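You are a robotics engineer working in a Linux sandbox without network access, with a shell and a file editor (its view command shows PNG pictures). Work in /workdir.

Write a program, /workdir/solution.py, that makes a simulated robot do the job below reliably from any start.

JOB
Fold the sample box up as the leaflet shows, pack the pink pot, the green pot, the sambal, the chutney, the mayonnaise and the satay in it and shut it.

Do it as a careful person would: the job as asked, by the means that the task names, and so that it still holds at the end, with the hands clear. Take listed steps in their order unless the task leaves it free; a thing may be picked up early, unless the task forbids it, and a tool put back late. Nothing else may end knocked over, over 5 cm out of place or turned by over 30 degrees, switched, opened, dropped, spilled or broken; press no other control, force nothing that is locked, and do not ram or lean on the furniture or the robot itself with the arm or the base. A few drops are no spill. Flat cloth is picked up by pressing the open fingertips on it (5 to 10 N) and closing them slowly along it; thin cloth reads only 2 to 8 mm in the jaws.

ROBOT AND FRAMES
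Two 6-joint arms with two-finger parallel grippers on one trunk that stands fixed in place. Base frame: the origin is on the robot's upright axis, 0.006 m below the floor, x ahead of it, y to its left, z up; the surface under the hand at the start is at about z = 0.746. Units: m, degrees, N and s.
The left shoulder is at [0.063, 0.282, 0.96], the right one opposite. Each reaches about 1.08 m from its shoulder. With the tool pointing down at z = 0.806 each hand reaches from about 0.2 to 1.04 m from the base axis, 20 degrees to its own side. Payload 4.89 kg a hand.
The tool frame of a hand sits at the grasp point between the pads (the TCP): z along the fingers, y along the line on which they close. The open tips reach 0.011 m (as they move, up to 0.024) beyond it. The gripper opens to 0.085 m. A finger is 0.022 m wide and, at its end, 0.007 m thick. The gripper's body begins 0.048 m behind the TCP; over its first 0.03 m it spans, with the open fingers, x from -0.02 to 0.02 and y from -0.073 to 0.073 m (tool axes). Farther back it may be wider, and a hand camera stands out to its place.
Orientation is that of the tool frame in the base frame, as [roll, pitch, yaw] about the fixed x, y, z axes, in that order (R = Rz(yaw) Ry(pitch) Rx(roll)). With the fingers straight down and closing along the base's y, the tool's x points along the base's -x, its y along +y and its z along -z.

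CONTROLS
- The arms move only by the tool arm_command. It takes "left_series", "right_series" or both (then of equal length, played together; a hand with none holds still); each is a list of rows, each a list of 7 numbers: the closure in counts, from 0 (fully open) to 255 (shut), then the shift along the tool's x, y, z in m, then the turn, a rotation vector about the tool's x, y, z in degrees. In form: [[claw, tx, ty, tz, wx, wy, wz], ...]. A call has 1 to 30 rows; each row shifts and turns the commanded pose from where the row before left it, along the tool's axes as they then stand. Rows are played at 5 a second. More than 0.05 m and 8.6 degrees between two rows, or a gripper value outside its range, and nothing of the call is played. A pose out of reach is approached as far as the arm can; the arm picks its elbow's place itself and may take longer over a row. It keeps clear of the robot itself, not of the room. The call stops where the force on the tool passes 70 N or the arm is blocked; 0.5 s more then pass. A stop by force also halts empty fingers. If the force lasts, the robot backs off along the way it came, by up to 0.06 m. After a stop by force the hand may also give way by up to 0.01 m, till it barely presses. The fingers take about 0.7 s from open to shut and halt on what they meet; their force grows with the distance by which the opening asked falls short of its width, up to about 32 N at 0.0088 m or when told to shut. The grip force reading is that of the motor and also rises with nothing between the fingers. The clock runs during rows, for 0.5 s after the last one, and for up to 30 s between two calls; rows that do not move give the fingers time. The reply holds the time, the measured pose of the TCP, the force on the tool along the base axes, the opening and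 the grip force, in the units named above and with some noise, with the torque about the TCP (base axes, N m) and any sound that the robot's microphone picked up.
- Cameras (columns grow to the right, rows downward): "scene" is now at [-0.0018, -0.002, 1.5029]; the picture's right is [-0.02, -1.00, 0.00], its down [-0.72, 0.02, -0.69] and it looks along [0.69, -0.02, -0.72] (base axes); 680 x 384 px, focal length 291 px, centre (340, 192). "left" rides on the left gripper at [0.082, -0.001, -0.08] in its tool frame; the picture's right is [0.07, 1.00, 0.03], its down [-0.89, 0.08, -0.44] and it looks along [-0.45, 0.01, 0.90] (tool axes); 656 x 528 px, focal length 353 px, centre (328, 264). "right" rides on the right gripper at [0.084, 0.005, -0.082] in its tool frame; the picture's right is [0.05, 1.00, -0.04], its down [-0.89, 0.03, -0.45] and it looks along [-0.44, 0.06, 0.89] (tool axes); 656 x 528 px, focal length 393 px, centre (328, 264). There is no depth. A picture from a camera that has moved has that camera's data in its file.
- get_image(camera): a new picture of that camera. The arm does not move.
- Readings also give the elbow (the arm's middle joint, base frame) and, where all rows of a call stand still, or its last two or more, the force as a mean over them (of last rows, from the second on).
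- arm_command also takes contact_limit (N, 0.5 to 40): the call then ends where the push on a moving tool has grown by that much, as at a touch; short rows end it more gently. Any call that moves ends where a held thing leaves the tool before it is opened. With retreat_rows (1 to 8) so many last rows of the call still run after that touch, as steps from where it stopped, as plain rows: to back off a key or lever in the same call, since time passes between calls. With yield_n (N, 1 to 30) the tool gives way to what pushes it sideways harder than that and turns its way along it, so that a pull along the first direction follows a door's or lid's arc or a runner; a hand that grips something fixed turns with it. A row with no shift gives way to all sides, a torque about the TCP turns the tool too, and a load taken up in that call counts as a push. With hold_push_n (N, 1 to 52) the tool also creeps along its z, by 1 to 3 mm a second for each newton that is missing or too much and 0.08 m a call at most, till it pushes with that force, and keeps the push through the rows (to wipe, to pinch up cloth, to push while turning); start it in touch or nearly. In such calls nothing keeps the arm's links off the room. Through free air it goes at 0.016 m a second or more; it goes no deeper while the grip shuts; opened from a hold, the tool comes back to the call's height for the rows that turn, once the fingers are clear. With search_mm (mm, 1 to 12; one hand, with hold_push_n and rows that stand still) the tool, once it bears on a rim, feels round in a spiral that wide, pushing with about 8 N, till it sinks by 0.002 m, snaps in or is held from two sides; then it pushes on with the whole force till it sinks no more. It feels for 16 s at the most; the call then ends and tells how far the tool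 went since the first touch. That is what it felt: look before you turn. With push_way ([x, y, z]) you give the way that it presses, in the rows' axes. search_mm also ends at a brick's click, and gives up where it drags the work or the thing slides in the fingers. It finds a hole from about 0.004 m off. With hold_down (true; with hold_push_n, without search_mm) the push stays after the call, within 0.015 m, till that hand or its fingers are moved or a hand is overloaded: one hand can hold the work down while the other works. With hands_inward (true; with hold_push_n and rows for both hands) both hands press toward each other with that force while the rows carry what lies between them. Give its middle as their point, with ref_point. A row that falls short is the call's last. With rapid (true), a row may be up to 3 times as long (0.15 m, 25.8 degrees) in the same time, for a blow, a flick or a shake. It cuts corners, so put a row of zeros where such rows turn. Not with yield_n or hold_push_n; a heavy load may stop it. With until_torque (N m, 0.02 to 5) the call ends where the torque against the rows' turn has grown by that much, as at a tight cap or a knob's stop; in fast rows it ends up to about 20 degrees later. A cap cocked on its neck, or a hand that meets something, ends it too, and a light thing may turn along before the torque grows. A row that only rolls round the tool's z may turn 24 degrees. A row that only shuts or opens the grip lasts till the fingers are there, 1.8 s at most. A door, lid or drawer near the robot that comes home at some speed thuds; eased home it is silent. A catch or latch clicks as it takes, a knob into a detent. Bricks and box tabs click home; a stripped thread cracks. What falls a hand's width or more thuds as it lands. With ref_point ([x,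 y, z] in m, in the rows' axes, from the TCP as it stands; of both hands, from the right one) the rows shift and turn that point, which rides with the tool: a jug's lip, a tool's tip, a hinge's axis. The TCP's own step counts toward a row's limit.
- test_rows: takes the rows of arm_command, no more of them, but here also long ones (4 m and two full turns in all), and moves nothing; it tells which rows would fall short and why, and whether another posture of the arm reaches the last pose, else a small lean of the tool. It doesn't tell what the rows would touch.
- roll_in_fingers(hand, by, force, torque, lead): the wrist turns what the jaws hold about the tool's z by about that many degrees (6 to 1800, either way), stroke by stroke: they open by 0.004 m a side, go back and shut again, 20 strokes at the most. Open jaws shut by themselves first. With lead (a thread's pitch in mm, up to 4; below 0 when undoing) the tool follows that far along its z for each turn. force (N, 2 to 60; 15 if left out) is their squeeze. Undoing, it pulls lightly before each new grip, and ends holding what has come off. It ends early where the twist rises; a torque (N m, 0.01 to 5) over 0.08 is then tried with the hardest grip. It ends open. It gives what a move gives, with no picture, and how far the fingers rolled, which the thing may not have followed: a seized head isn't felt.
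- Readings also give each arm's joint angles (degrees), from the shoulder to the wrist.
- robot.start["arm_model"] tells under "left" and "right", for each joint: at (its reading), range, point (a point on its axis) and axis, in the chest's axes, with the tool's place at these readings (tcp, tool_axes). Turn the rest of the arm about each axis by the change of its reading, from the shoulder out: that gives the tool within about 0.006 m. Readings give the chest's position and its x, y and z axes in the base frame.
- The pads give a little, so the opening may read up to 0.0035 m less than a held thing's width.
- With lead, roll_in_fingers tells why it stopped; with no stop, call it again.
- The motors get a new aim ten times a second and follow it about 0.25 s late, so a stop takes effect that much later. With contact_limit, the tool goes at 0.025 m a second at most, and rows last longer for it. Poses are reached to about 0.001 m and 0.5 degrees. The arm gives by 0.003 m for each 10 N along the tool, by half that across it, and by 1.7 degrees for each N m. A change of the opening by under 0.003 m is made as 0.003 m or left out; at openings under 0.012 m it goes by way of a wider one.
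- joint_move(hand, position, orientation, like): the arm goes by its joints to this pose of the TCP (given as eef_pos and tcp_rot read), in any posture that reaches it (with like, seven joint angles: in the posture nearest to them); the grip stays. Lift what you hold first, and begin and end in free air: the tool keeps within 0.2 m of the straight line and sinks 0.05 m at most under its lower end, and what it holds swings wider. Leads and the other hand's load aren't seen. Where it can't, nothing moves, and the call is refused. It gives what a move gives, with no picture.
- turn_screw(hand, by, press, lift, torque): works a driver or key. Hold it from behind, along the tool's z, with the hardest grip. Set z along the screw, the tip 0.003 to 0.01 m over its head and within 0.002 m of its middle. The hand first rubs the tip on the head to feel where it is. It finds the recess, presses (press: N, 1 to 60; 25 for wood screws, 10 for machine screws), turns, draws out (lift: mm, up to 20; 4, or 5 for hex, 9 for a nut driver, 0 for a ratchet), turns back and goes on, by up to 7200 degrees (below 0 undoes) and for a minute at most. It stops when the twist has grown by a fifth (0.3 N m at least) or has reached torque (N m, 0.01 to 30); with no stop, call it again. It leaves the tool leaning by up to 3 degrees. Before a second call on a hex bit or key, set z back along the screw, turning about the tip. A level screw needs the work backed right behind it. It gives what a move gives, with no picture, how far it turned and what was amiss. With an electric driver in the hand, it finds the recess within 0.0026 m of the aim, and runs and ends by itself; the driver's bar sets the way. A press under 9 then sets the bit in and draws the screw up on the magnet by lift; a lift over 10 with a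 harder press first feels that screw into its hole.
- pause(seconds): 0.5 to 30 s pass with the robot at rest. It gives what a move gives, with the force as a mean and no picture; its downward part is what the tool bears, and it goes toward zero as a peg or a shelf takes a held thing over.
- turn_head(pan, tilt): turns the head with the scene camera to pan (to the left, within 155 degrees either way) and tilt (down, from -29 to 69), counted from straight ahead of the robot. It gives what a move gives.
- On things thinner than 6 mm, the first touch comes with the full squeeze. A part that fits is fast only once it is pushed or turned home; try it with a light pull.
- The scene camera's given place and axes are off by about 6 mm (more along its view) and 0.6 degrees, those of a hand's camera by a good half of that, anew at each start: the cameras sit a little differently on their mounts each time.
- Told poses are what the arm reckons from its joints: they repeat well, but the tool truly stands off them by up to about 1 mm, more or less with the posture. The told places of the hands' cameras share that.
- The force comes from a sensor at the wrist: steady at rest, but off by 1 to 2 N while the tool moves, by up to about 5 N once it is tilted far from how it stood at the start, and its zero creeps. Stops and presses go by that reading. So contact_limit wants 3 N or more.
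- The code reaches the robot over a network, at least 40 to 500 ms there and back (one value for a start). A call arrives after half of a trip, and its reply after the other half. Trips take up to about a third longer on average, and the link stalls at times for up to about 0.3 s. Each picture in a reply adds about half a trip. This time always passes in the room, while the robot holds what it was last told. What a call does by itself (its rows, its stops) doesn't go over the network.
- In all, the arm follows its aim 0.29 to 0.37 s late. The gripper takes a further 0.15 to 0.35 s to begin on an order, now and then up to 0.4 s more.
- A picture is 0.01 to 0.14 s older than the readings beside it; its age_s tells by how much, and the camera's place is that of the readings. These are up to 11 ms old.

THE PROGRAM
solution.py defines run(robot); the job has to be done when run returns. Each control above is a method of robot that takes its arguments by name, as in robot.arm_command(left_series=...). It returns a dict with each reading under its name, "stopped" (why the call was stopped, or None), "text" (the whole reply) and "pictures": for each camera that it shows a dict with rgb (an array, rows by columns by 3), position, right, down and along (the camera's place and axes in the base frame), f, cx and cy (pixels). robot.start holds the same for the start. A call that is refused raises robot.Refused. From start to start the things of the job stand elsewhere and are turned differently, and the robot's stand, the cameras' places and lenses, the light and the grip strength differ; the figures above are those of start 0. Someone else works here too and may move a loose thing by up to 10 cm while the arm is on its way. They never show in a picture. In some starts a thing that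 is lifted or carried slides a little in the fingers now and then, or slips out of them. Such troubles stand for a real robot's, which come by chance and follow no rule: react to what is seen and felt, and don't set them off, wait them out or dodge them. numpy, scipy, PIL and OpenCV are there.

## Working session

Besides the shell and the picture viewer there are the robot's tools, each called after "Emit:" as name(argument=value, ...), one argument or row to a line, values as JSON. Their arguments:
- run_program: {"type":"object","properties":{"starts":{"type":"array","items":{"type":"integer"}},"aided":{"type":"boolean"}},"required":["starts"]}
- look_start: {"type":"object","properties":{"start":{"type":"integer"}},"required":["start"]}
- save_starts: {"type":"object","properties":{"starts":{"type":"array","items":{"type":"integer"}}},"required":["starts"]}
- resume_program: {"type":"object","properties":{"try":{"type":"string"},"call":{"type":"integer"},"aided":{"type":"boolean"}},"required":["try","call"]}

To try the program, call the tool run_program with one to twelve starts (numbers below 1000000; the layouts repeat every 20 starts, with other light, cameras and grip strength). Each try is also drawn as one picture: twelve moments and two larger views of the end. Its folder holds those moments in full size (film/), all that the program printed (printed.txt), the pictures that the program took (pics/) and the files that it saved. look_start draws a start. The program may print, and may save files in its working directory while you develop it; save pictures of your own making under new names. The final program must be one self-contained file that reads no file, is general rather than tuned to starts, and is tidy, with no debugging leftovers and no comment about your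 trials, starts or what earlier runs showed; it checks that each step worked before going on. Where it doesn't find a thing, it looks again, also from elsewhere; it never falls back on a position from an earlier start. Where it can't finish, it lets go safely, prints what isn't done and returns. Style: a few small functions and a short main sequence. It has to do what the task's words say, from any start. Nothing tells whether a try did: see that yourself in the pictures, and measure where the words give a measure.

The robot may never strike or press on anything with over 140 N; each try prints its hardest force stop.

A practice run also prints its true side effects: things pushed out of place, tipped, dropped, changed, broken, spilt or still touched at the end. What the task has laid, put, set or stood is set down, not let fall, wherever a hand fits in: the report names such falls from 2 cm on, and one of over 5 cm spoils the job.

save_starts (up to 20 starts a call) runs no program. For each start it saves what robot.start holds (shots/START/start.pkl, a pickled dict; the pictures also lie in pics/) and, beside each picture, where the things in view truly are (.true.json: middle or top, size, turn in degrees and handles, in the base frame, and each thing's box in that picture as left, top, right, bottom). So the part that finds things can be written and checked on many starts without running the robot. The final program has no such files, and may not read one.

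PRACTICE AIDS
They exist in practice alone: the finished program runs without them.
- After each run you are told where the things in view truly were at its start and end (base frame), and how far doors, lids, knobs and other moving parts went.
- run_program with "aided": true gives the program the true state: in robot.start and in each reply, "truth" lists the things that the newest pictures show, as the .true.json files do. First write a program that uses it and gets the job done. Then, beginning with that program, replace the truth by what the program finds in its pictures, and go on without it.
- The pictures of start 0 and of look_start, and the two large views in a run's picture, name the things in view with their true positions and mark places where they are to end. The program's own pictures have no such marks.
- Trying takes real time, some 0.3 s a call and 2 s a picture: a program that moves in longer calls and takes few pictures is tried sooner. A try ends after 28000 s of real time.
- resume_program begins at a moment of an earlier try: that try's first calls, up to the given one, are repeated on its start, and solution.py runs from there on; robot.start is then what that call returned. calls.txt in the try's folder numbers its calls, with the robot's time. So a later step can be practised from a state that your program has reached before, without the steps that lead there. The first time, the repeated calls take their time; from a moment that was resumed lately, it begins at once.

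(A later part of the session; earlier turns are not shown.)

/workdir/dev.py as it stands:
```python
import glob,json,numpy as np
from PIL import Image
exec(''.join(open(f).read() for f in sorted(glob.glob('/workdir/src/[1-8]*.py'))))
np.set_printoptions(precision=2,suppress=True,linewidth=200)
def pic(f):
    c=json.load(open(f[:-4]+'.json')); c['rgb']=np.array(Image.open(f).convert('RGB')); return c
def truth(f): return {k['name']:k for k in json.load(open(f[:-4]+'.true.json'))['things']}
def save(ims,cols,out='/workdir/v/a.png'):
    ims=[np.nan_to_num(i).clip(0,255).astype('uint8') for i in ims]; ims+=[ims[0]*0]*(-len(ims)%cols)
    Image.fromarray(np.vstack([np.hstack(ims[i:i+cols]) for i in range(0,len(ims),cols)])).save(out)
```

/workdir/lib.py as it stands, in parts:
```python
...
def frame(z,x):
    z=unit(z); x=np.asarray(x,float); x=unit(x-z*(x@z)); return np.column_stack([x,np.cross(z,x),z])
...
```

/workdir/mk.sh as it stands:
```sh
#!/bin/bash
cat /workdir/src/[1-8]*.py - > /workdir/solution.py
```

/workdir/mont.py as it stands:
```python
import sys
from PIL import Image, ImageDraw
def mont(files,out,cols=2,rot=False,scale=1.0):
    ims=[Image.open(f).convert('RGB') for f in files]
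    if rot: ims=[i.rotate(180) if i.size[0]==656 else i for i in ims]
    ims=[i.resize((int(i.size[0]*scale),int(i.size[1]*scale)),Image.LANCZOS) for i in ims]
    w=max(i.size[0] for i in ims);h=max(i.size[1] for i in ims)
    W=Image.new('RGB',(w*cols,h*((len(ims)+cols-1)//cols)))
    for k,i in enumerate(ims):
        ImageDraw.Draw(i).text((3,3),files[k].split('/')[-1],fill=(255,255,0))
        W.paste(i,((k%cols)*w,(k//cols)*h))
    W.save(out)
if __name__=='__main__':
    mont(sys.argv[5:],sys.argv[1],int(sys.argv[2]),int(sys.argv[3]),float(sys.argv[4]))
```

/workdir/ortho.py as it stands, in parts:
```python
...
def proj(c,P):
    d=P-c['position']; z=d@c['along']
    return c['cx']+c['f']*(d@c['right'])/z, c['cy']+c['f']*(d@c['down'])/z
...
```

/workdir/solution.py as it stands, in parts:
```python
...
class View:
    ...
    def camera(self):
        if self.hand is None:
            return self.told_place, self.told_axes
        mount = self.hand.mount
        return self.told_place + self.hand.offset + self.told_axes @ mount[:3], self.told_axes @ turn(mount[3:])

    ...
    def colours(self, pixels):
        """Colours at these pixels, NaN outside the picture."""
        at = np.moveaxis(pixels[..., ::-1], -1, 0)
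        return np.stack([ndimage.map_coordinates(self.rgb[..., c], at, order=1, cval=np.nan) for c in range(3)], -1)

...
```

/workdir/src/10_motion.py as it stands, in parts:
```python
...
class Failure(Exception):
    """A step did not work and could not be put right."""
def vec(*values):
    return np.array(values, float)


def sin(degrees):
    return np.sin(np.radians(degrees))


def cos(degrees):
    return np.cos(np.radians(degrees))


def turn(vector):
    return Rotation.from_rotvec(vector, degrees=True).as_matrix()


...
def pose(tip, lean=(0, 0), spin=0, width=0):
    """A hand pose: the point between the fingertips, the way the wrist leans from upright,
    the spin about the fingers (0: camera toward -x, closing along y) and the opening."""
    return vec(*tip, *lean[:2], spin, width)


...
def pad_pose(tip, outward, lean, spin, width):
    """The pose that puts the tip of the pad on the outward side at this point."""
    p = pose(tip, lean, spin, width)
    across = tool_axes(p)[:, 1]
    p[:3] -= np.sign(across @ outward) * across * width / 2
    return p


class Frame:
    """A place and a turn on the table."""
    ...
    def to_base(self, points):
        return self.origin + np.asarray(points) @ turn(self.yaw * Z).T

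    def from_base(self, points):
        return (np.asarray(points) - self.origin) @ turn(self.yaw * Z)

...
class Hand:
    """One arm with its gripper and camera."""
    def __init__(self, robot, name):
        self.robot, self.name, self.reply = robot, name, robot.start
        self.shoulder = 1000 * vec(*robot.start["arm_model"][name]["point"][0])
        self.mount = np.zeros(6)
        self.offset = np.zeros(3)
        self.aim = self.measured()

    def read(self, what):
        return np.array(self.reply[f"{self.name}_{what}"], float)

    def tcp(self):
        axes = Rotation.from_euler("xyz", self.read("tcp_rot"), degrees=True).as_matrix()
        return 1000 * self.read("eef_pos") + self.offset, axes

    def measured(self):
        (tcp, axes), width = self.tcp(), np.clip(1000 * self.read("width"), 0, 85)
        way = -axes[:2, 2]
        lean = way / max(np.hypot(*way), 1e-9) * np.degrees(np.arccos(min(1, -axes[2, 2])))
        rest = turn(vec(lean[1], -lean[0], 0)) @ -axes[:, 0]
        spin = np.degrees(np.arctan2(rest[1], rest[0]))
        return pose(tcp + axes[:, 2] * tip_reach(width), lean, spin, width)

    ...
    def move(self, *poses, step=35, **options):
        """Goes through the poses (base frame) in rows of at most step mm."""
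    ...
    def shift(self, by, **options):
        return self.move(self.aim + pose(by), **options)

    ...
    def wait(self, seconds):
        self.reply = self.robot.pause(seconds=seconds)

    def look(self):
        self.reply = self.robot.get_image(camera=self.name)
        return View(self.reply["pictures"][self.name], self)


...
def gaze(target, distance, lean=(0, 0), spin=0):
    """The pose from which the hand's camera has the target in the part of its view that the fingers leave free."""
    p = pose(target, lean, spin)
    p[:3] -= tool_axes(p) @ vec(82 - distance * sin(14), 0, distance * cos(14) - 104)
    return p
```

```bash
cd /workdir && for r in 013 014 015; do echo == $r; sed -n '/^def run/,$p' runs/${r}_start6/solution.py; cut -c1-170 runs/${r}_start6/printed.txt | head -28; done
```

```text
== 013
def run(robot):
    b=Bot(robot); b.look(R); b.setbox()
    b.p[R]=b.W((0,-50,49))+[0,0,tipz(0)/1000]; b.R[R]=b.B@lean(Y,0,-X)
    up(b,L,90); b.sync(L)
    Rm=lean(Y,25,Y)
    for s in (1,-1):
        seq(b,L,[(V(s*145,50,80),Rm,0,0),(V(s*145,50,25),Rm,0,0)],step=30)
        seq(b,L,[(V(s*113,50,25),Rm,0,0)],step=5); b.look(L); b.rep('side',L,R); b.look(R); b.rep('')
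        seq(b,L,[(V(s*140,50,25),Rm,0,0),(V(s*140,50,80),Rm,0,0)],step=10); b.rep('rel',L,R)
    seq(b,L,[(V(0,60,100),Rm,0,0)],step=30)
    finish_roll(b,R)
side l[115.1  50.6  26.6] F[5.1 0.9 1.4] r[ -0.3 -51.   51.7] F[-1.5 -3.9  6.3] FW=91 IW=8 LFE=125 LS=79 RFE=90 RS=90 WT=72 box [-1.   0.2  1. ] y9 t0
  FW=91 IW=8 LFE=125 LS=79 RFE=90 RS=90 WT=72 box [-1.   0.2  1. ] y9 t0
rel l[140.   49.6  80.4] F[-0.6  0.6  0. ] r[ -0.2 -50.8  51.4] F[-1.  -3.2  5.5] FW=91 IW=8 LFE=125 LS=79 RFE=90 RS=90 WT=72 box [-1.   0.2  1. ] y9 t0
side l[-113.8   50.1   25.3] F[-3.5  1.3  0.4] r[ -0.2 -49.9  50.8] F[ 1.3 -1.   3.4] FW=91 IW=8 LFE=90 LS=92 RFE=90 RS=88 WT=74 box [0.2 1.  1. ] y9 t0
  FW=91 IW=8 LFE=90 LS=92 RFE=90 RS=88 WT=74 box [0.2 1.  1. ] y9 t0
rel l[-140.2   49.5   80.2] F[-0.2 -0.2  0.1] r[ -0.2 -49.9  50.7] F[ 1.1 -1.   3.3] FW=91 IW=8 LFE=90 LS=88 RFE=90 RS=88 WT=74 box [0.2 1.  1. ] y9 t0
 w19.9 g0.8 r[ -0.2 -49.2  50.4] F[-0.9  1.9  3.7] FW=90 IW=9 LFE=90 LS=88 RFE=90 RS=88 WT=76 box [0.2 1.  1. ] y9 t0
 w36.9 g1.5 r[ -0.3 -49.1  50.1] F[0.1 2.  3.3] FW=90 IW=8 LFE=90 LS=88 RFE=90 RS=88 WT=77 box [0.2 1.  2. ] y9 t0
 w36.9 g1.7 r[ -0.4 -48.8  40.1] F[-1.3  1.7  4.4] FW=90 IW=11 LFE=90 LS=89 RFE=90 RS=89 WT=90 box [0.2 1.  2. ] y9 t0
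 w33.3 g1.3 r[ -0.2 -51.5  31.5] F[-0.2  0.4  8.2] FW=91 IW=19 LFE=90 LS=90 RFE=90 RS=90 WT=98 box [ 0.8 -1.1  1. ] y9 t0
 w26.4 g2.7 r[ -0.3 -57.3  25.4] F[ 0.7 -0.   9.1] FW=91 IW=36 LFE=90 LS=90 RFE=90 RS=90 WT=98 box [ 0.8 -1.1  1. ] y9 t0
   >> stopped in row 3 (right hand): the held thing left the tool; the commanded pose is now the measured one
 w20.7 g3.9 r[ -0.1 -63.1  21.1] F[ 1.8 -0.8  1. ] FW=90 IW=54 LFE=90 LS=90 RFE=90 RS=90 WT=98 box [ 0.8 -1.1  1. ] y9 t0
 w18.8 g20.5 r[  0.  -65.2  21.2] F[-2.1  4.9 13.5] FW=90 IW=60 LFE=90 LS=90 RFE=90 RS=90 WT=97 box [ 0.8 -1.1  2. ] y9 t0
 w18.1 g35.6 r[  0.  -67.   21.2] F[-1.2  8.  12.5] FW=88 IW=62 LFE=90 LS=90 RFE=90 RS=90 WT=96 box [ 0.8 -1.1  1. ] y9 t0
 w35.2 g0.7 r[ -0.2 -59.8  15.5] F[-0.3  1.4  2.2] FW=88 IW=53 LFE=90 LS=90 RFE=90 RS=90 WT=96 box [ 0.5 -3.1  1. ] y9 t0
 end r[ -0.2 -77.8  83.4] F[-0.5 -0.2 -0.4] BW=2 FW=85 IW=44 LFE=89 LS=88 RFE=89 WT=77 box [  0.5 -16.3  44. ] y9 t11
== 014
def run(robot):
    b=Bot(robot); b.look(R); b.setbox()
    b.p[R]=b.W((0,-50,49))+[0,0,tipz(0)/1000]; b.R[R]=b.B@lean(Y,0,-X)
    finish_roll(b,R)
 w19.9 g0.8 r[ -0.3 -50.3  50.3] F[-0.6  0.8  2.5] FW=90 IW=9 LFE=90 LS=88 RFE=90 RS=88 WT=76 box [0. 0. 2.] y9 t0
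 w36.9 g1.4 r[ -0.6 -49.3  50.1] F[0.5 1.5 3.1] FW=90 IW=8 LFE=90 LS=88 RFE=90 RS=88 WT=77 box [0. 0. 1.] y9 t0
 w36.9 g0.7 r[ -0.5 -49.7  40.5] F[0.8 1.2 5.2] FW=90 IW=11 LFE=90 LS=89 RFE=90 RS=89 WT=90 box [0. 0. 1.] y9 t0
 w34.0 g1.6 r[ -0.2 -52.2  31.2] F[0.8 0.9 6.7] FW=91 IW=20 LFE=90 LS=90 RFE=90 RS=90 WT=98 box [-0.2 -1.   1. ] y9 t0
 w31.2 g1.3 r[ -0.3 -53.8  21.5] F[-0.5  0.9  6.7] FW=91 IW=38 LFE=90 LS=90 RFE=90 RS=90 WT=98 box [-0.2 -1.   1. ] y9 t0
 w28.9 g1.3 r[ -0.4 -55.6   9.8] F[-0.1  2.1  4.8] FW=91 IW=52 LFE=90 LS=90 RFE=90 RS=90 WT=98 box [-0.2 -1.   1. ] y9 t0
 w24.9 g9.2 r[ -0.9 -62.1   8.8] F[0.  1.9 1.9] FW=90 IW=58 LFE=90 LS=90 RFE=90 RS=90 WT=98 box [-0.6 -4.   2. ] y9 t0
 w22.4 g28.3 r[ -0.1 -67.1  10.1] F[-0.3 -1.2  1.4] FW=88 IW=66 LFE=90 LS=90 RFE=90 RS=90 WT=94 box [ 0.  -6.1  2. ] y9 t0
 w20.7 g30.3 r[ -0.3 -72.1  10.4] F[0.7 3.  2.8] FW=88 IW=74 LFE=90 LS=89 RFE=90 RS=89 WT=88 box [ 0.6 -9.2  2. ] y9 t0
 w19.6 g26.0 r[ -0.2 -70.5  10.3] F[ 0.8 -1.5  2.8] FW=89 IW=80 LFE=90 LS=89 RFE=90 RS=89 WT=84 box [ 0.9 -7.2  2. ] y9 t0
 w54.7 g0.0 r[ -0.5 -48.3   9. ] F[-0.  -0.9  0.9] FW=61 IW=40 LFE=82 LS=74 RFE=80 RS=76 WT=54 box [0. 0. 2.] y9 t0
 end r[ -0.5 -74.7  75.7] F[ 0.1 -0.6  0.6] FW=55 IW=40 LFE=78 LS=70 RFE=76 WT=54 box [0.3 2.  2. ] y9 t0
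== 015
def run(robot):
    b=Bot(robot); b.look(R); b.setbox(); h=R
    def rp(t):
        w=b.last[h+'_width']*1000
        b.rep(t+' w%.1f g%.1f'%(w,b.last[h+'_grip_force']),h,tip=(0,w/2,tipz(w)))
    for i in range(4): wait(b,2); rp('wait'); print([l for l in b.last['text'].split('\n') if 'sound' in l or 'click' in l])
    p=b.where(R)
    for t in (8,0,8,0):
        seq(b,R,[(p,lean(-Y,t,-X),0,0)],turn=3); rp('tilt%d'%t)
    seq(b,R,[(p,lean(-Y,0,-X),55,0)]*4); rp('open')
    up(b,R,70); b.look(R); rp('end'); b.look(L)
wait w13.7 g28.2 r[ -0.5 -67.1   9.5] F[-0.5 -1.2  2.7] FW=89 IW=102 LFE=90 LS=88 RFE=90 RS=88 WT=71 box [0.3 2.  2. ] y9 t0
[]
wait w9.1 g34.9 r[ -0.4 -69.9   9.5] F[-0.8 -0.2  0.3] FW=90 IW=110 LFE=90 LS=88 RFE=90 RS=88 WT=71 box [0.6 4.  2. ] y9 t0
[]
wait w9.1 g35.7 r[ -0.4 -69.9   9.5] F[-0.6 -0.2  0.2] FW=90 IW=110 LFE=90 LS=88 RFE=90 RS=88 WT=71 box [0.6 4.  2. ] y9 t0
[]
wait w9.1 g35.0 r[ -0.4 -69.9   9.6] F[-0.2 -0.2  0.3] FW=90 IW=110 LFE=90 LS=88 RFE=90 RS=88 WT=71 box [0.6 4.  2. ] y9 t0
[]
tilt8 w9.1 g28.5 r[ -0.1 -70.5  10. ] F[-0.3 -0.6  0.3] BW=-1 FW=90 IW=110 LFE=90 LS=88 RFE=90 RS=88 WT=70 box [ 0.6  4.  11. ] y9 t7
tilt0 w9.1 g28.5 r[ -0.3 -70.2   9.4] F[-1.2 -0.3  0.3] FW=90 IW=109 LFE=90 LS=88 RFE=90 RS=88 WT=71 box [0.6 4.  2. ] y9 t0
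tilt8 w9.1 g28.0 r[ -0.2 -70.7   9.9] F[-0.   0.4  1. ] BW=-1 FW=90 IW=109 LFE=90 LS=88 RFE=90 RS=88 WT=71 box [ 0.5  3.  12. ] y9 t7
tilt0 w9.1 g28.1 r[ -0.8 -70.4   9.4] F[ 0.1 -0.4  0.3] FW=90 IW=109 LFE=90 LS=88 RFE=90 RS=88 WT=71 box [-0.5  3.1  2. ] y9 t0
open w55.7 g0.1 r[ -1.  -47.2   8.7] F[-0.1  0.1  0. ] FW=90 IW=106 LFE=90 LS=88 RFE=90 RS=88 WT=73 box [-0.5  3.1  2. ] y9 t0
end w55.7 g0.1 r[ -0.2 -46.2  79.2] F[-1.   0.3  0.4] FW=90 IW=106 LFE=90 LS=88 RFE=90 WT=73 box [-0.5  3.1  2. ] y9 t0
```

```bash
cd /workdir && python3 - <<'E'
s=open('src/10_motion.py').read()
s=s.replace("        self.mount = np.zeros(6)\n        self.offset = np.zeros(3)\n","        self.mount = np.zeros(7)\n").replace(' + self.offset','')
open('src/10_motion.py','w').write(s)
E
cat > src/20_see.py <<'E'
# ---------------------------------------------------------------- seeing

class View:
    """A picture with its camera. A hand's camera is corrected by its mount: shift, turn and edge bias."""

    def __init__(self, picture, hand=None):
        self.rgb = np.asarray(picture["rgb"], np.float32)
        self.told_place = 1000 * vec(*picture["position"])
        self.told_axes = np.column_stack([picture[k] for k in ("right", "down", "along")])
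        self.focal, self.centre = picture["f"], vec(picture["cx"], picture["cy"]) - 0.5
        self.mount = hand.mount if hand else np.zeros(7)

    def place(self):
        return self.told_place + self.told_axes @ self.mount[:3]

    def project(self, points):
        local = (points - self.place()) @ self.told_axes @ turn(self.mount[3:6])
        return self.centre + self.focal * local[..., :2] / np.maximum(local[..., 2:], 1)

    def colours(self, pixels):
        """Colours at these pixels, NaN outside the picture."""
        at = np.moveaxis(pixels[..., ::-1], -1, 0)
        return np.stack([ndimage.map_coordinates(self.rgb[..., c], at, order=1, cval=np.nan) for c in range(3)], -1)

    def plan(self, middle, half, cell):
        """A level square around the middle as seen from straight above, and its points."""
        steps = np.arange(-half, half, cell)
        points = middle + steps[:, None, None] * X + steps[:, None] * Y
        return self.colours(self.project(points)), points


def warmth(rgb):
    """High on brown card and low on the grey table, whatever the light."""
    return np.log((rgb[..., 0] + 8) / (rgb[..., 2] + 8))


def edge_points(z, *lines):
    """Points with outward normals along level, counter-clockwise lines of card edges and their mirror images."""
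    edges = []
    for line in lines:
        for a, b in zip(line, line[1:]):
            a, length = vec(*a, z), np.linalg.norm(np.subtract(b, a))
            way = (vec(*b, z) - a) / length
            edges += [[*a + s * way, *np.cross(way, Z)] for s in np.arange(3, length - 2.9, 3)]
    return np.vstack([edges, np.multiply(edges, (-1, 1, 1, -1, 1, 1))])


FRONT_EDGES = edge_points(3, [(0, -173.3), (38, -173.3), (39.5, -176.5), (72, -176.5), (73.5, -173.3),
                              (96, -173.3), (98.7, -142)])
SIDE_EDGES = edge_points(3, [(105, -135.2), (133, -135.2), (143, -114), (143, -79), (144.7, -78), (144.7, 78),
                             (143, 79), (143, 108), (132.6, 128.3), (118, 128.3)])
LID_EDGES = edge_points(3, [(123, 149), (132.7, 170), (132.7, 257), (102, 269)], [(91, 283), (81, 312.1), (0, 312.1)])
BLANK_EDGES = np.vstack([FRONT_EDGES, SIDE_EDGES, LID_EDGES])
RIM_EDGES = edge_points(45, [(0, -83.4), (100, -83.4)], [(104, -75), (104, 70)])


def spot_box(view, edges, middle, half, yaws):
    """The rough frame in which these edges best match the borders of card around the middle."""
    cell, size = 4, 90
    rgb, points = view.plan(middle + edges[0, 2] * Z, half + cell * size, cell)
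    slope = np.nan_to_num(np.stack(np.gradient(ndimage.gaussian_filter(warmth(rgb), 1.2, truncate=2)), -1))
    slope = np.float32(slope / np.sqrt((slope ** 2).sum(-1, keepdims=True) + 0.005))
    best = (-np.inf, None)
    for yaw in yaws:
        shape = np.zeros((2 * size + 1, 2 * size + 1, 2), np.float32)
        i, j, _ = np.rint(turn(yaw * Z) @ edges[:, :3].T / cell).astype(int) + size
        shape[i, j] = (edges[:, 3:] @ turn(yaw * Z).T)[:, :2]
        score = cv2.matchTemplate(slope, shape, cv2.TM_CCORR) / (shape ** 2).sum()
        i, j = np.unravel_index(score.argmax(), score.shape)
        if score[i, j] > best[0]:
            best = score[i, j], Frame((*points[i + size, j + size, :2], middle[2]), yaw)
    return best[1]


def across_edges(view, points, along, outward):
    """The pixels of edge points and the unit steps in the picture that cross the edge outward."""
    pixels = view.project(points)
    way = (view.project(points + along) - pixels)[..., ::-1] * (1, -1)
    way *= np.sign(((view.project(points + outward) - pixels) * way).sum(-1, keepdims=True))
    return pixels, way / np.maximum(np.linalg.norm(way, axis=-1, keepdims=True), 1e-9)


def find_edges(view, box, edges, reach):
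    """Seeks the step from card to table within reach pixels of each edge point.
    Returns the points that were found, their pixels and the directions searched."""
    points, outward = box.to_base(edges[:, :3]), box.to_base(edges[:, 3:]) - box.origin
    pixels, way = across_edges(view, points, np.cross(Z, outward), outward)
    steps, each = np.arange(-reach - 5, reach + 5.1, 0.5), np.arange(len(edges))
    strip = pixels[:, None] + steps[:, None] * way[:, None]
    rgb = np.mean([view.colours(strip + s * way[:, None, ::-1] * (1, -1)) for s in (-1.5, 0, 1.5)], 0)
    good, rgb = np.isfinite(rgb).all((1, 2)), np.nan_to_num(rgb)
    smooth = ndimage.uniform_filter1d(rgb, 7, axis=1)
    drop = warmth(smooth[:, 4:-16]) - warmth(smooth[:, 16:-4])
    slope = -ndimage.gaussian_filter1d(rgb @ vec(1.3, 0, -1), 2, axis=1, order=1)
    at = (slope[:, 10:-10] * np.clip(drop, 0, 0.3)).argmax(1) + 10
    low, top, high = (slope[each, at + k] for k in (-1, 0, 1))
    found = steps[at] + np.clip(0.25 * (high - low) / np.maximum(2 * top - low - high, 1e-6), -0.5, 0.5)
    good &= (drop[each, at - 10] > 0.2) & (top > 1)
    good &= ((view.place() - points) * outward).sum(1) < 20              # the cut face is out of sight
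    good &= smooth[each, at + 6, 2] > 0.55 * smooth[each, at - 6, 2]     # table beyond it, not a black finger
    return edges[good], (pixels + found[:, None] * way)[good], way[good]


def misfit(views, box, found):
    return np.concatenate([((view.project(box.to_base(edges[:, :3])) - pixels) * way).sum(1) + view.mount[6]
                           for view, (edges, pixels, way) in zip(views, found)])


def fit_box(views, box, edges, calibrate=False):
    """Fits the box's frame, and if asked the camera's mount, to the edges. None if too few agree with it."""
    mount = views[0].mount[:7 * calibrate]

    def trial(x):
        mount[:] = x[3:]
        return Frame((*x[:2], box.origin[2]), x[2])

    x = prior = vec(*box.origin[:2], box.yaw, *mount)
    spread = vec(20, 20, 10, 3, 3, 3, 0.4, 0.4, 0.4, 1)[:len(x)]
    for reach in (16, 8, 4, 3):
        found = [find_edges(view, trial(x), edges, reach) for view in views]
        x = least_squares(lambda x: np.r_[misfit(views, trial(x), found), (x - prior) / spread],
                          x, loss="cauchy", f_scale=reach / 5).x
    normals = np.vstack([f[0] for f in found])[abs(misfit(views, trial(x), found)) < 1.5, 3:5]
    support = (normals ** 2).sum(0) / (edges[:, 3:5] ** 2).sum(0) / len(views)
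    LOG("   fit", x, support)  #DEV
    return trial(x) if support.min() > 0.2 else None


def panel_angle(view, box, panel):
    """How far a panel that is hinged on a level crease stands up, by its free edge against the table."""
    angles, along = np.arange(0, 116), np.cross(Z, panel.outward)
    tips = np.array([panel.point(a, panel.length) for a in angles])
    points = box.to_base(tips[:, None] + np.linspace(-38, 38, 30)[:, None] * along)
    pixels, way = across_edges(view, points, *(box.to_base([along, panel.outward]) - box.origin))
    drop = sum(warmth(view.colours(pixels - k * way)) - warmth(view.colours(pixels + k * way)) for k in (1, 2, 4))
    return angles[np.nan_to_num(drop).mean(1).argmax()]


E
cat > src/30_fold.py <<'E'
# ---------------------------------------------------------------- folding

class Panel:
    """A panel that lies flat at first: the middle of its crease, the way to its free edge and how far that is."""

    def __init__(self, name, crease, outward, length):
        self.name, self.crease, self.outward, self.length = name, vec(*crease, 0), outward, length

    def point(self, angle, radius):
        """A point of its outer face when it is folded up by this angle."""
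        return self.crease + (radius * cos(angle) + 1.5 * sin(angle)) * self.outward \
            + (1.5 + radius * sin(angle) - 1.5 * cos(angle)) * Z

    def pad(self, out, height, lean):
        """The open hand astride the free edge, with its outer pad so far out from the crease and so high."""
        return self.pad_at(self.crease + out * self.outward + height * Z, lean)

    def pad_at(self, point, lean):
        return pad_pose(point, self.outward, lean * self.outward, -90 * abs(self.outward[0]), 55)


SIDES = [Panel("side", (101.5 * s, 20), s * X, 43.2) for s in (-1, 1)]
WINGS = [Panel("lid wing", (97.3 * s, 213), s * X, 35.4) for s in (-1, 1)]
FLAP = Panel("lid flap", (0, 277.8), Y, 34.3)
FRONT = Panel("front wall", (0, -81.5), -Y, 91.8)
ROLL = Panel("wall top", (0, -115), -Y, 58.3)


class Bench:
    """The two hands and the box between them."""

    def __init__(self, robot):
        self.robot, self.left, self.right = robot, Hand(robot, "left"), Hand(robot, "right")
        self.box, self.edges = None, BLANK_EDGES

    def go(self, hand, *poses, step=35):
        """Moves through poses given in the box frame."""
        if not hand.move(*map(self.box.place, poses), step=step):
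            raise Failure(f"the {hand.name} hand was stopped: {hand.reply['stopped'] or 'out of reach'}")

    def rise(self, hand, height):
        hand.shift(max(0, self.box.origin[2] + height - hand.aim[2]) * Z, step=20)

    def come_down(self, hand, p, height=90):
        """Goes to a pose in the box frame from straight above it."""
        self.rise(hand, height)
        self.go(hand, p + pose((0, 0, max(0, height - p[2]))))
        self.go(hand, p, step=12)

    def follow(self, hand, y=60, distance=330, lean=(8, 0)):
        """Looks where the box lies now; returns the view."""
        self.rise(hand, 110)
        for farther in (0, 70, 0, 140):
            self.go(hand, gaze((0, y, 0), distance + farther, lean))
            view = hand.look()
            box = fit_box([view], self.box, self.edges) or fit_box(
                [view], spot_box(view, self.edges, self.box.origin, 140, self.box.yaw + np.arange(-44, 45, 2)), self.edges)
            near = box and np.linalg.norm(box.origin - self.box.origin) < 25
            self.box = box or self.box
            if near:
                return view
        raise Failure("the box is lost from sight")

    def hold(self, hand, point, lean=None):
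        """Presses the card to the table with shut fingers that lean away from the other hand."""
        lean = 28 * np.sign(hand.shoulder[1]) * Y if lean is None else lean
        spin = np.degrees(np.arctan2(-lean[1], -lean[0]))
        self.come_down(hand, pose((*point, 14), lean, spin))
        self.go(hand, pose((*point, -8), lean, spin), step=4)
        REP("hold", hand)  #DEV


def prise(bench, hand, panel, push):
    """Lifts a flat panel by the friction of a pad on its cut edge, so far that it stays off the table."""
    edge, radius = panel.length, panel.length - push
    bench.come_down(hand, panel.pad(edge + 6, 8, 7))
    bench.go(hand, panel.pad(edge + 6, -1, 7), panel.pad(radius, -1, 7), step=3)
    REP(" pushed", hand)  #DEV
    bench.go(hand, *[panel.pad(radius * cos(a), radius * sin(a) - 1, 7 + a / 3) for a in range(5, 56, 5)], step=4)
    REP(" lifted", hand)  #DEV
    bench.go(hand, panel.pad(edge + 8, radius * sin(55) + 2, 20), panel.pad(edge + 8, 2, 20), step=8)
    REP(" released", hand)  #DEV


def overfold(bench, hand, panel, over):
    """Goes under a raised panel and pushes it over to this angle, from which it springs back."""
    edge, radius = panel.length, panel.length - 10
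    under = [panel.pad(edge - 4, 2, 20), panel.pad(0.8 * edge, 0.29 * edge, 20), panel.pad_at(panel.point(35, radius), 20)]
    arc = [panel.pad_at(panel.point(a, radius), np.clip(42 - 0.4 * a, 8, 20)) for a in np.linspace(50, over, 9)]
    bench.go(hand, *under, *arc, step=5)
    hand.wait(8)
    REP(" over", hand)  #DEV
    bench.go(hand, *arc[::-1], step=7)


def fold_ear(bench, hand, side, end, over):
    """Sweeps an ear of a standing side inward with the shut fingers."""
    def at(angle):
        along, behind = vec(-side * sin(angle), end * cos(angle), 0), vec(side * cos(angle), end * sin(angle), 0)
        point = vec(side * 106, end * 78.5, 20) + 35 * along + (1.5 + abs(behind) @ (12, 11, 0)) * behind
        return pose(point, spin=-90 * end)

    bench.come_down(hand, at(-15))
    bench.go(hand, *map(at, np.linspace(0, over, 11)), step=8)
    hand.wait(4)
    REP(" ear", hand)  #DEV
    bench.go(hand, *map(at, np.linspace(over, 55, 6)), step=12)


def carry(bench, hand, frames):
    """Slides the pinched box through these frames."""
    grip = Frame((0, 0, 0), -bench.box.yaw).place(hand.aim - pose(bench.box.origin))
    if not hand.move(*[frame.place(grip) for frame in frames], step=6):
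        raise Failure("the box could not be slid to a free place")
    bench.box = frames[-1]


E
cat > src/80_dev.py <<'E'
np.set_printoptions(precision=1, suppress=True, linewidth=200)
BENCH = []
def LOG(*a):
    print(*[np.round(x, 2).tolist() if isinstance(x, np.ndarray) else x for x in a])
def REP(tag, *hands):
    b = BENCH[0]; t = max((b.left.reply, b.right.reply), key=lambda r: r['time_s']); o = ''
    for k in sorted(t.get('truth') or [], key=lambda k: k['name']):
        if 'now' in k and abs(k['now']) > 0.5: o += ' %s=%.0f' % (''.join(w[0] for w in k['name'].split()[2:]).upper(), k['now'])
        if k['name'] == 'sample box': o += ' err%s y%.1f t%s' % (b.box.from_base(1000 * vec(*k['centre'])), k['yaw'] - b.box.yaw, k['tilt'])
    print(tag, ' '.join('%s%s w%.1f F%s' % (h.name[0], b.box.from_base(h.measured()[:3]), h.measured()[6], h.read('wrist_force') @ turn(b.box.yaw * Z)) for h in hands), o,
          *[l for l in t['text'].split('\n') if 'heard' in l])
_init = Bench.__init__
def _new(self, robot):
    _init(self, robot); BENCH[:] = [self]
Bench.__init__ = _new

E
python3 - <<'E'
from dev import *
for s in range(20):
    f=f'shots/{s}/pics/000_scene.png'; t=truth(f)['sample box']
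    fr=spot_box(View(pic(f)),BLANK_EDGES,vec(600,150,744),400,range(-100,260,3)); print(s,fr.origin-1000*np.array(t['centre']),fr.yaw-t['yaw'],end='; ')
E
```

```text
0 [ 171. -269.   -4.] 85.0; 1 [ 192. -295.   -5.] -123.0; 2 [-265. -532.    5.] 152.0; 3 [-220.   75.   -5.] 11.0; 4 [-226. -385.   -7.] -23.0; 5 [-209. -242.   -1.] 106.0; 6 [-130.   80.    6.] -7.0; 7 [-171. -454.    8.] -20.0; 8 [-230.  249.   -7.] 159.0; 9 [ 139. -302.    7.] 163.0; 10 [-238. -411.    2.] 2.0; 11 [-235.  273.    9.] 188.0; 12 [ -36. -302.    5.] -27.0; 13 [-262. -499.   -1.] 76.0; 14 [ -92. -410.   -6.] 187.0; 15 [-261.  277.   -2.] 182.0; 16 [ -67. -331.    9.] 142.0; 17 [-126. -293.   -6.] 94.0; 18 [  77. -281.    6.] -3.0; 19 [-231.  310.   -2.] 160.0; 
```

```bash
cd /workdir && sed -i 's|shape\[i, j\] = (edges|shape[i, j] = -(edges|' src/20_see.py && python3 - <<'E'
from dev import *
for s in range(20):
    f=f'shots/{s}/pics/000_scene.png'; t=truth(f)['sample box']
    fr=spot_box(View(pic(f)),BLANK_EDGES,vec(600,150,744),400,range(-100,260,3)); print(s,(fr.origin-1000*np.array(t['centre']))[:2],fr.yaw-t['yaw'],end='; ')
E
./mk.sh <<'E'
def run(robot):
    b=Bench(robot)
    b.left.move(pose((480,480,1060)))
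    b.right.move(gaze((660,-120,744),560,(0,0))); b.right.look()
    b.right.move(gaze((800,-120,744),330,(-15,-8))); b.right.look()
    b.right.move(pose((480,-420,1060))); robot.get_image(camera='scene')
    b.left.move(gaze((620,200,744),520,(0,0))); b.left.look()
E
```

```text
0 [-13.  11.] 1.0; 1 [8. 5.] 0.0; 2 [-5.  0.] -1.0; 3 [-8. -1.] -1.0; 4 [14. 11.] 1.0; 5 [-1. -6.] 1.0; 6 [-2.  4.] -1.0; 7 [-11.  -2.] 1.0; 8 [10. -7.] 0.0; 9 [-21. -10.] -2.0; 10 [  2. -11.] -1.0; 11 [-7.  1.] -1.0; 12 [-4. -2.] 0.0; 13 [-18.   1.] 1.0; 14 [20.  6.] 1.0; 15 [-13.  13.] -1.0; 16 [-3.  1.] 1.0; 17 [10.  7.] -2.0; 18 [-15.   7.] 0.0; 19 [5. 2.] 1.0; 
```

```bash
cd /workdir && python3 mont.py v/a.png 4 0 0.72 shots/{0,2,4,5,9,10,12,14,15,17,18,19}/pics/000_right.png
```

```text
(no output)
```

View /workdir/v/a.png

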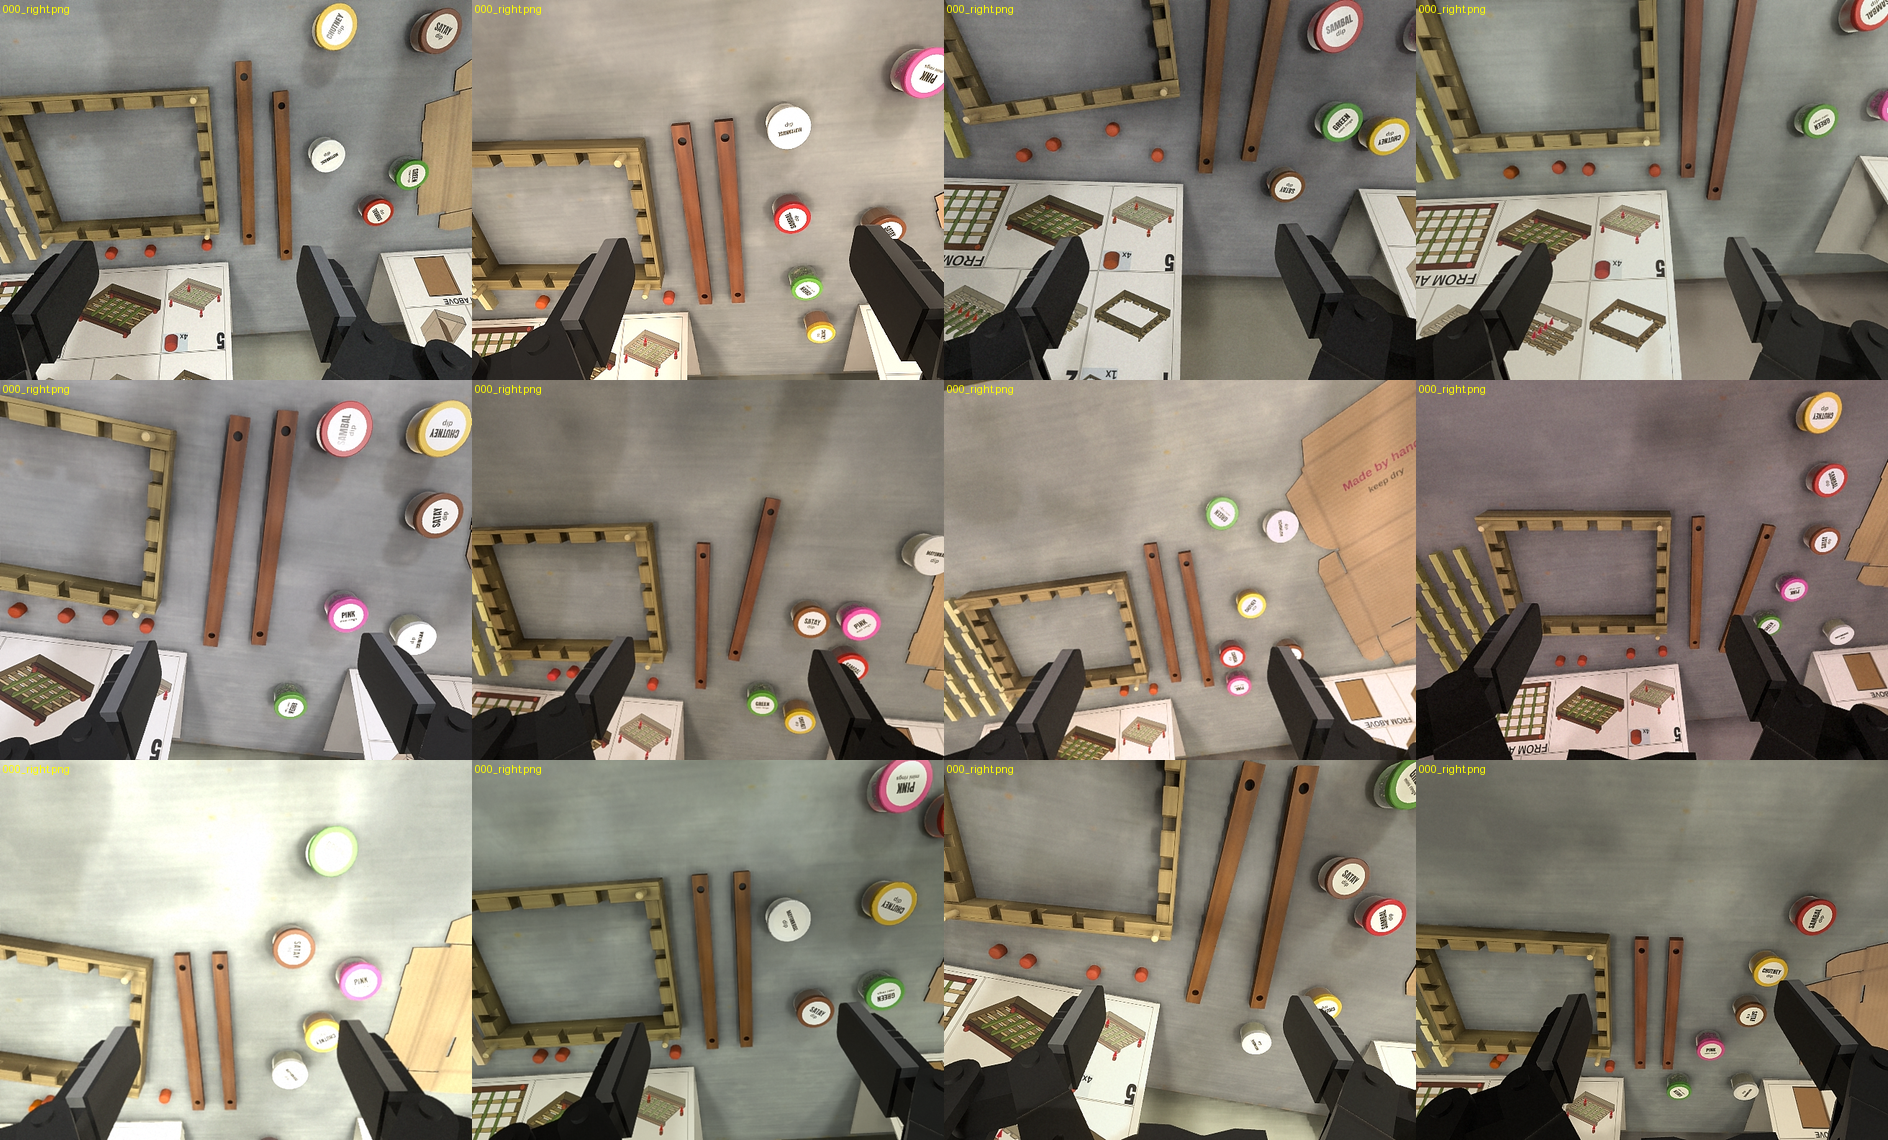

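```bash
cd /workdir && cat >> src/20_see.py <<'E'
def slopes(image, blur, faint):
    """The image's gradient, cut to length 1 where it is well over faint."""
    slope = np.nan_to_num(np.stack(np.gradient(ndimage.gaussian_filter(image, blur, truncate=2)), -1))
    return np.float32(slope / np.sqrt((slope ** 2).sum(-1, keepdims=True) + faint ** 2))


def find_pots(view, middle, half, cell=1.5):
    """Middles of the pots' lids, best first: each shows a white disc, the label or the whole lid."""
    size = int(30 / cell)
    rgb, points = view.plan(middle + POT_HEIGHT * Z, half + 30, cell)
    slope = slopes(np.log(rgb.min(-1) + 10), 1, 0.02 * cell)
    offsets = np.moveaxis(np.mgrid[-size:size + 1, -size:size + 1], 0, -1) * cell
    distance = np.linalg.norm(offsets, axis=-1, keepdims=True) + 1e-6
    rings = [np.exp(-((distance - radius) / cell) ** 2) for radius in np.arange(15, 27.1, cell / 2)]
    score = np.max([cv2.matchTemplate(slope, np.float32(-offsets / distance * ring / ring.sum()), cv2.TM_CCORR)
                    for ring in rings], 0)
    peaks = (score == ndimage.maximum_filter(score, 2 * size)) & (score > 0.35)
    return np.c_[points[size:-size, size:-size][peaks], score[peaks]][np.argsort(-score[peaks])]


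def find_leaflet(view, table):
    """The frame of the leaflet's foot, a long straight step from table to white; x points away from the robot."""
    cell, size = 4, 52
    rgb, points = view.plan(vec(850, 200, table), 420, cell)
    slope, best = slopes(np.log(rgb.min(-1) + 10), 1.5, 0.04), (0.4, None)
    for yaw in range(-30, 31):
        shape = np.zeros((2 * size + 1, 2 * size + 1, 2), np.float32)
        i, j, _ = np.rint(np.outer(turn(yaw * Z)[:, 1], np.arange(-50, 51))).astype(int) + size
        shape[i, j] = cos(yaw), sin(yaw)
        score = cv2.matchTemplate(slope, shape, cv2.TM_CCORR) / (shape ** 2).sum()
        i, j = np.unravel_index(score.argmax(), score.shape)
        if score[i, j] > best[0]:
            best = score[i, j], Frame(points[i + size, j + size], yaw)
    return best


POT_HEIGHT = 30
E
python3 - <<'E'
from dev import *
N=('pink pot','green pot','sambal','chutney','mayonnaise','satay'); ims=[]
for s in range(20):
    T=truth(f'shots/{s}/pics/000_scene.png'); z=T['sample box']['foot_top_z'][0]*1000; o=''
    for cam in ('right','scene'):
        P=find_pots(View(pic(f'shots/{s}/pics/000_{cam}.png')),vec(700,-150,z),400)
        hit={};false=[]
        for p in P:
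            d={n:np.hypot(*(p[:2]-1000*np.array(T[n]['centre'][:2]))) for n in N if n in T}; n=min(d,key=d.get)
            if d[n]<(12 if cam=='right' else 35) and n not in hit: hit[n]=p[3]
            else: false.append(p[3])
        o+=' '+cam+' '+' '.join('%s%.2f'%(n[:3],hit[n]) for n in hit)+' F'+str(np.round(false[:2],2))
    v=View(pic(f'shots/{s}/pics/000_scene.png')); sc,f=find_leaflet(v,z); print(s,o,'leaf %.2f'%sc)
    im,_=v.plan(vec(800,200,z),450,3); im=np.nan_to_num(im).astype('uint8').copy()
    a,b=((f.to_base([(0,-200,0),(0,200,0)])[:,:2]-(350,-250))/3).astype(int)[:,::-1]; cv2.line(im,tuple(map(int,a)),tuple(map(int,b)),(255,0,0),1); ims.append(im[::-1,::-1][30:230])
save(ims,5)
E
```

```text
0  right sat0.99 sam0.99 gre0.99 chu0.99 may0.97 pin0.51 F[0.65 0.65] scene sat0.99 gre0.98 sam0.97 may0.97 pin0.96 chu0.96 F[0.65 0.65] leaf 0.94
1  right pin0.99 chu0.99 sam0.99 gre0.99 may0.98 sat0.77 F[0.66 0.66] scene sat0.99 gre0.98 sam0.97 may0.97 pin0.96 chu0.94 F[0.74 0.69] leaf 0.94
2  right sam0.97 may0.97 sat0.75 pin0.68 F[0.99 0.98] scene may0.97 sat0.96 pin0.96 sam0.96 gre0.96 chu0.95 F[0.69 0.66] leaf 0.96
3  right sat0.99 chu0.99 sam0.99 gre0.99 pin0.99 may0.97 F[0.74 0.65] scene sat0.97 pin0.97 gre0.96 chu0.96 may0.96 sam0.95 F[0.67 0.65] leaf 0.96
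4  right gre0.99 sat0.99 chu0.99 sam0.97 F[0.67 0.62] scene sam0.97 gre0.96 sat0.96 may0.96 pin0.94 chu0.94 F[0.71 0.57] leaf 0.94
5  right gre0.99 sam0.48 F[0.65 0.63] scene sam0.97 gre0.97 sat0.97 may0.95 pin0.94 chu0.93 F[0.7  0.67] leaf 0.94
6  right sat0.99 gre0.99 chu0.98 sam0.98 pin0.98 may0.97 F[0.69 0.66] scene sat0.98 sam0.97 gre0.97 may0.96 chu0.96 pin0.95 F[0.73 0.66] leaf 0.90
7  right chu0.99 sat0.99 pin0.98 F[0.62 0.62] scene sam0.98 sat0.98 gre0.98 may0.97 pin0.97 chu0.96 F[0.76 0.73] leaf 0.97
8  right sam0.99 pin0.98 may0.98 chu0.98 sat0.94 gre0.84 F[0.66 0.63] scene sat0.98 sam0.97 may0.97 pin0.97 chu0.97 gre0.96 F[0.69 0.66] leaf 0.93
9  right sat0.99 pin0.98 sam0.98 gre0.98 chu0.96 may0.94 F[0.7  0.66] scene sam0.97 sat0.97 chu0.95 gre0.95 pin0.94 may0.92 F[0.77 0.7 ] leaf 0.93
10  right sat0.99 gre0.99 chu0.99 pin0.98 sam0.62 may0.55 F[0.7  0.67] scene sat0.97 sam0.97 gre0.96 pin0.96 may0.96 chu0.93 F[0.83 0.73] leaf 0.95
11  right sat0.99 sam0.99 chu0.99 gre0.99 pin0.99 may0.68 F[0.7 0.7] scene may0.98 sat0.97 chu0.97 pin0.97 gre0.96 sam0.95 F[0.73 0.62] leaf 0.97
12  right sam0.98 gre0.98 chu0.98 pin0.98 may0.96 sat0.65 F[0.66 0.64] scene sam0.97 sat0.96 gre0.95 may0.95 chu0.93 pin0.93 F[0.79 0.72] leaf 0.87
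13  right gre0.99 chu0.99 sat0.99 sam0.99 pin0.99 may0.98 F[0.73 0.64] scene sam0.98 gre0.97 chu0.97 sat0.96 may0.95 pin0.95 F[0.79 0.72] leaf 0.93
14  right sat0.99 sam0.99 pin0.99 chu0.99 may0.98 gre0.93 F[0.61 0.61] scene pin0.97 sat0.97 sam0.97 chu0.97 gre0.97 may0.97 F[0.66 0.59] leaf 0.97
15  right sat0.98 chu0.97 pin0.94 gre0.93 may0.92 F[0.73 0.65] scene gre0.97 sat0.96 pin0.94 may0.94 sam0.94 chu0.94 F[0.76 0.72] leaf 0.93
16  right gre0.99 pin0.99 sam0.98 F[0.66 0.56] scene sam0.99 may0.97 gre0.97 pin0.97 sat0.97 chu0.96 F[0.76 0.65] leaf 0.96
17  right sat0.99 gre0.99 chu0.99 may0.97 pin0.80 F[0.73 0.63] scene sam0.98 pin0.97 may0.97 sat0.97 gre0.96 chu0.95 F[0.86 0.79] leaf 0.95
18  right sat0.98 sam0.97 may0.97 chu0.65 gre0.50 F[0.64 0.62] scene gre0.98 sat0.97 pin0.97 sam0.95 chu0.95 may0.94 F[0.63 0.61] leaf 0.70
19  right chu0.99 sat0.99 sam0.99 gre0.98 pin0.98 may0.97 F[0.66 0.63] scene sat0.98 sam0.98 may0.97 pin0.97 chu0.96 gre0.96 F[0.65 0.64] leaf 0.85
```

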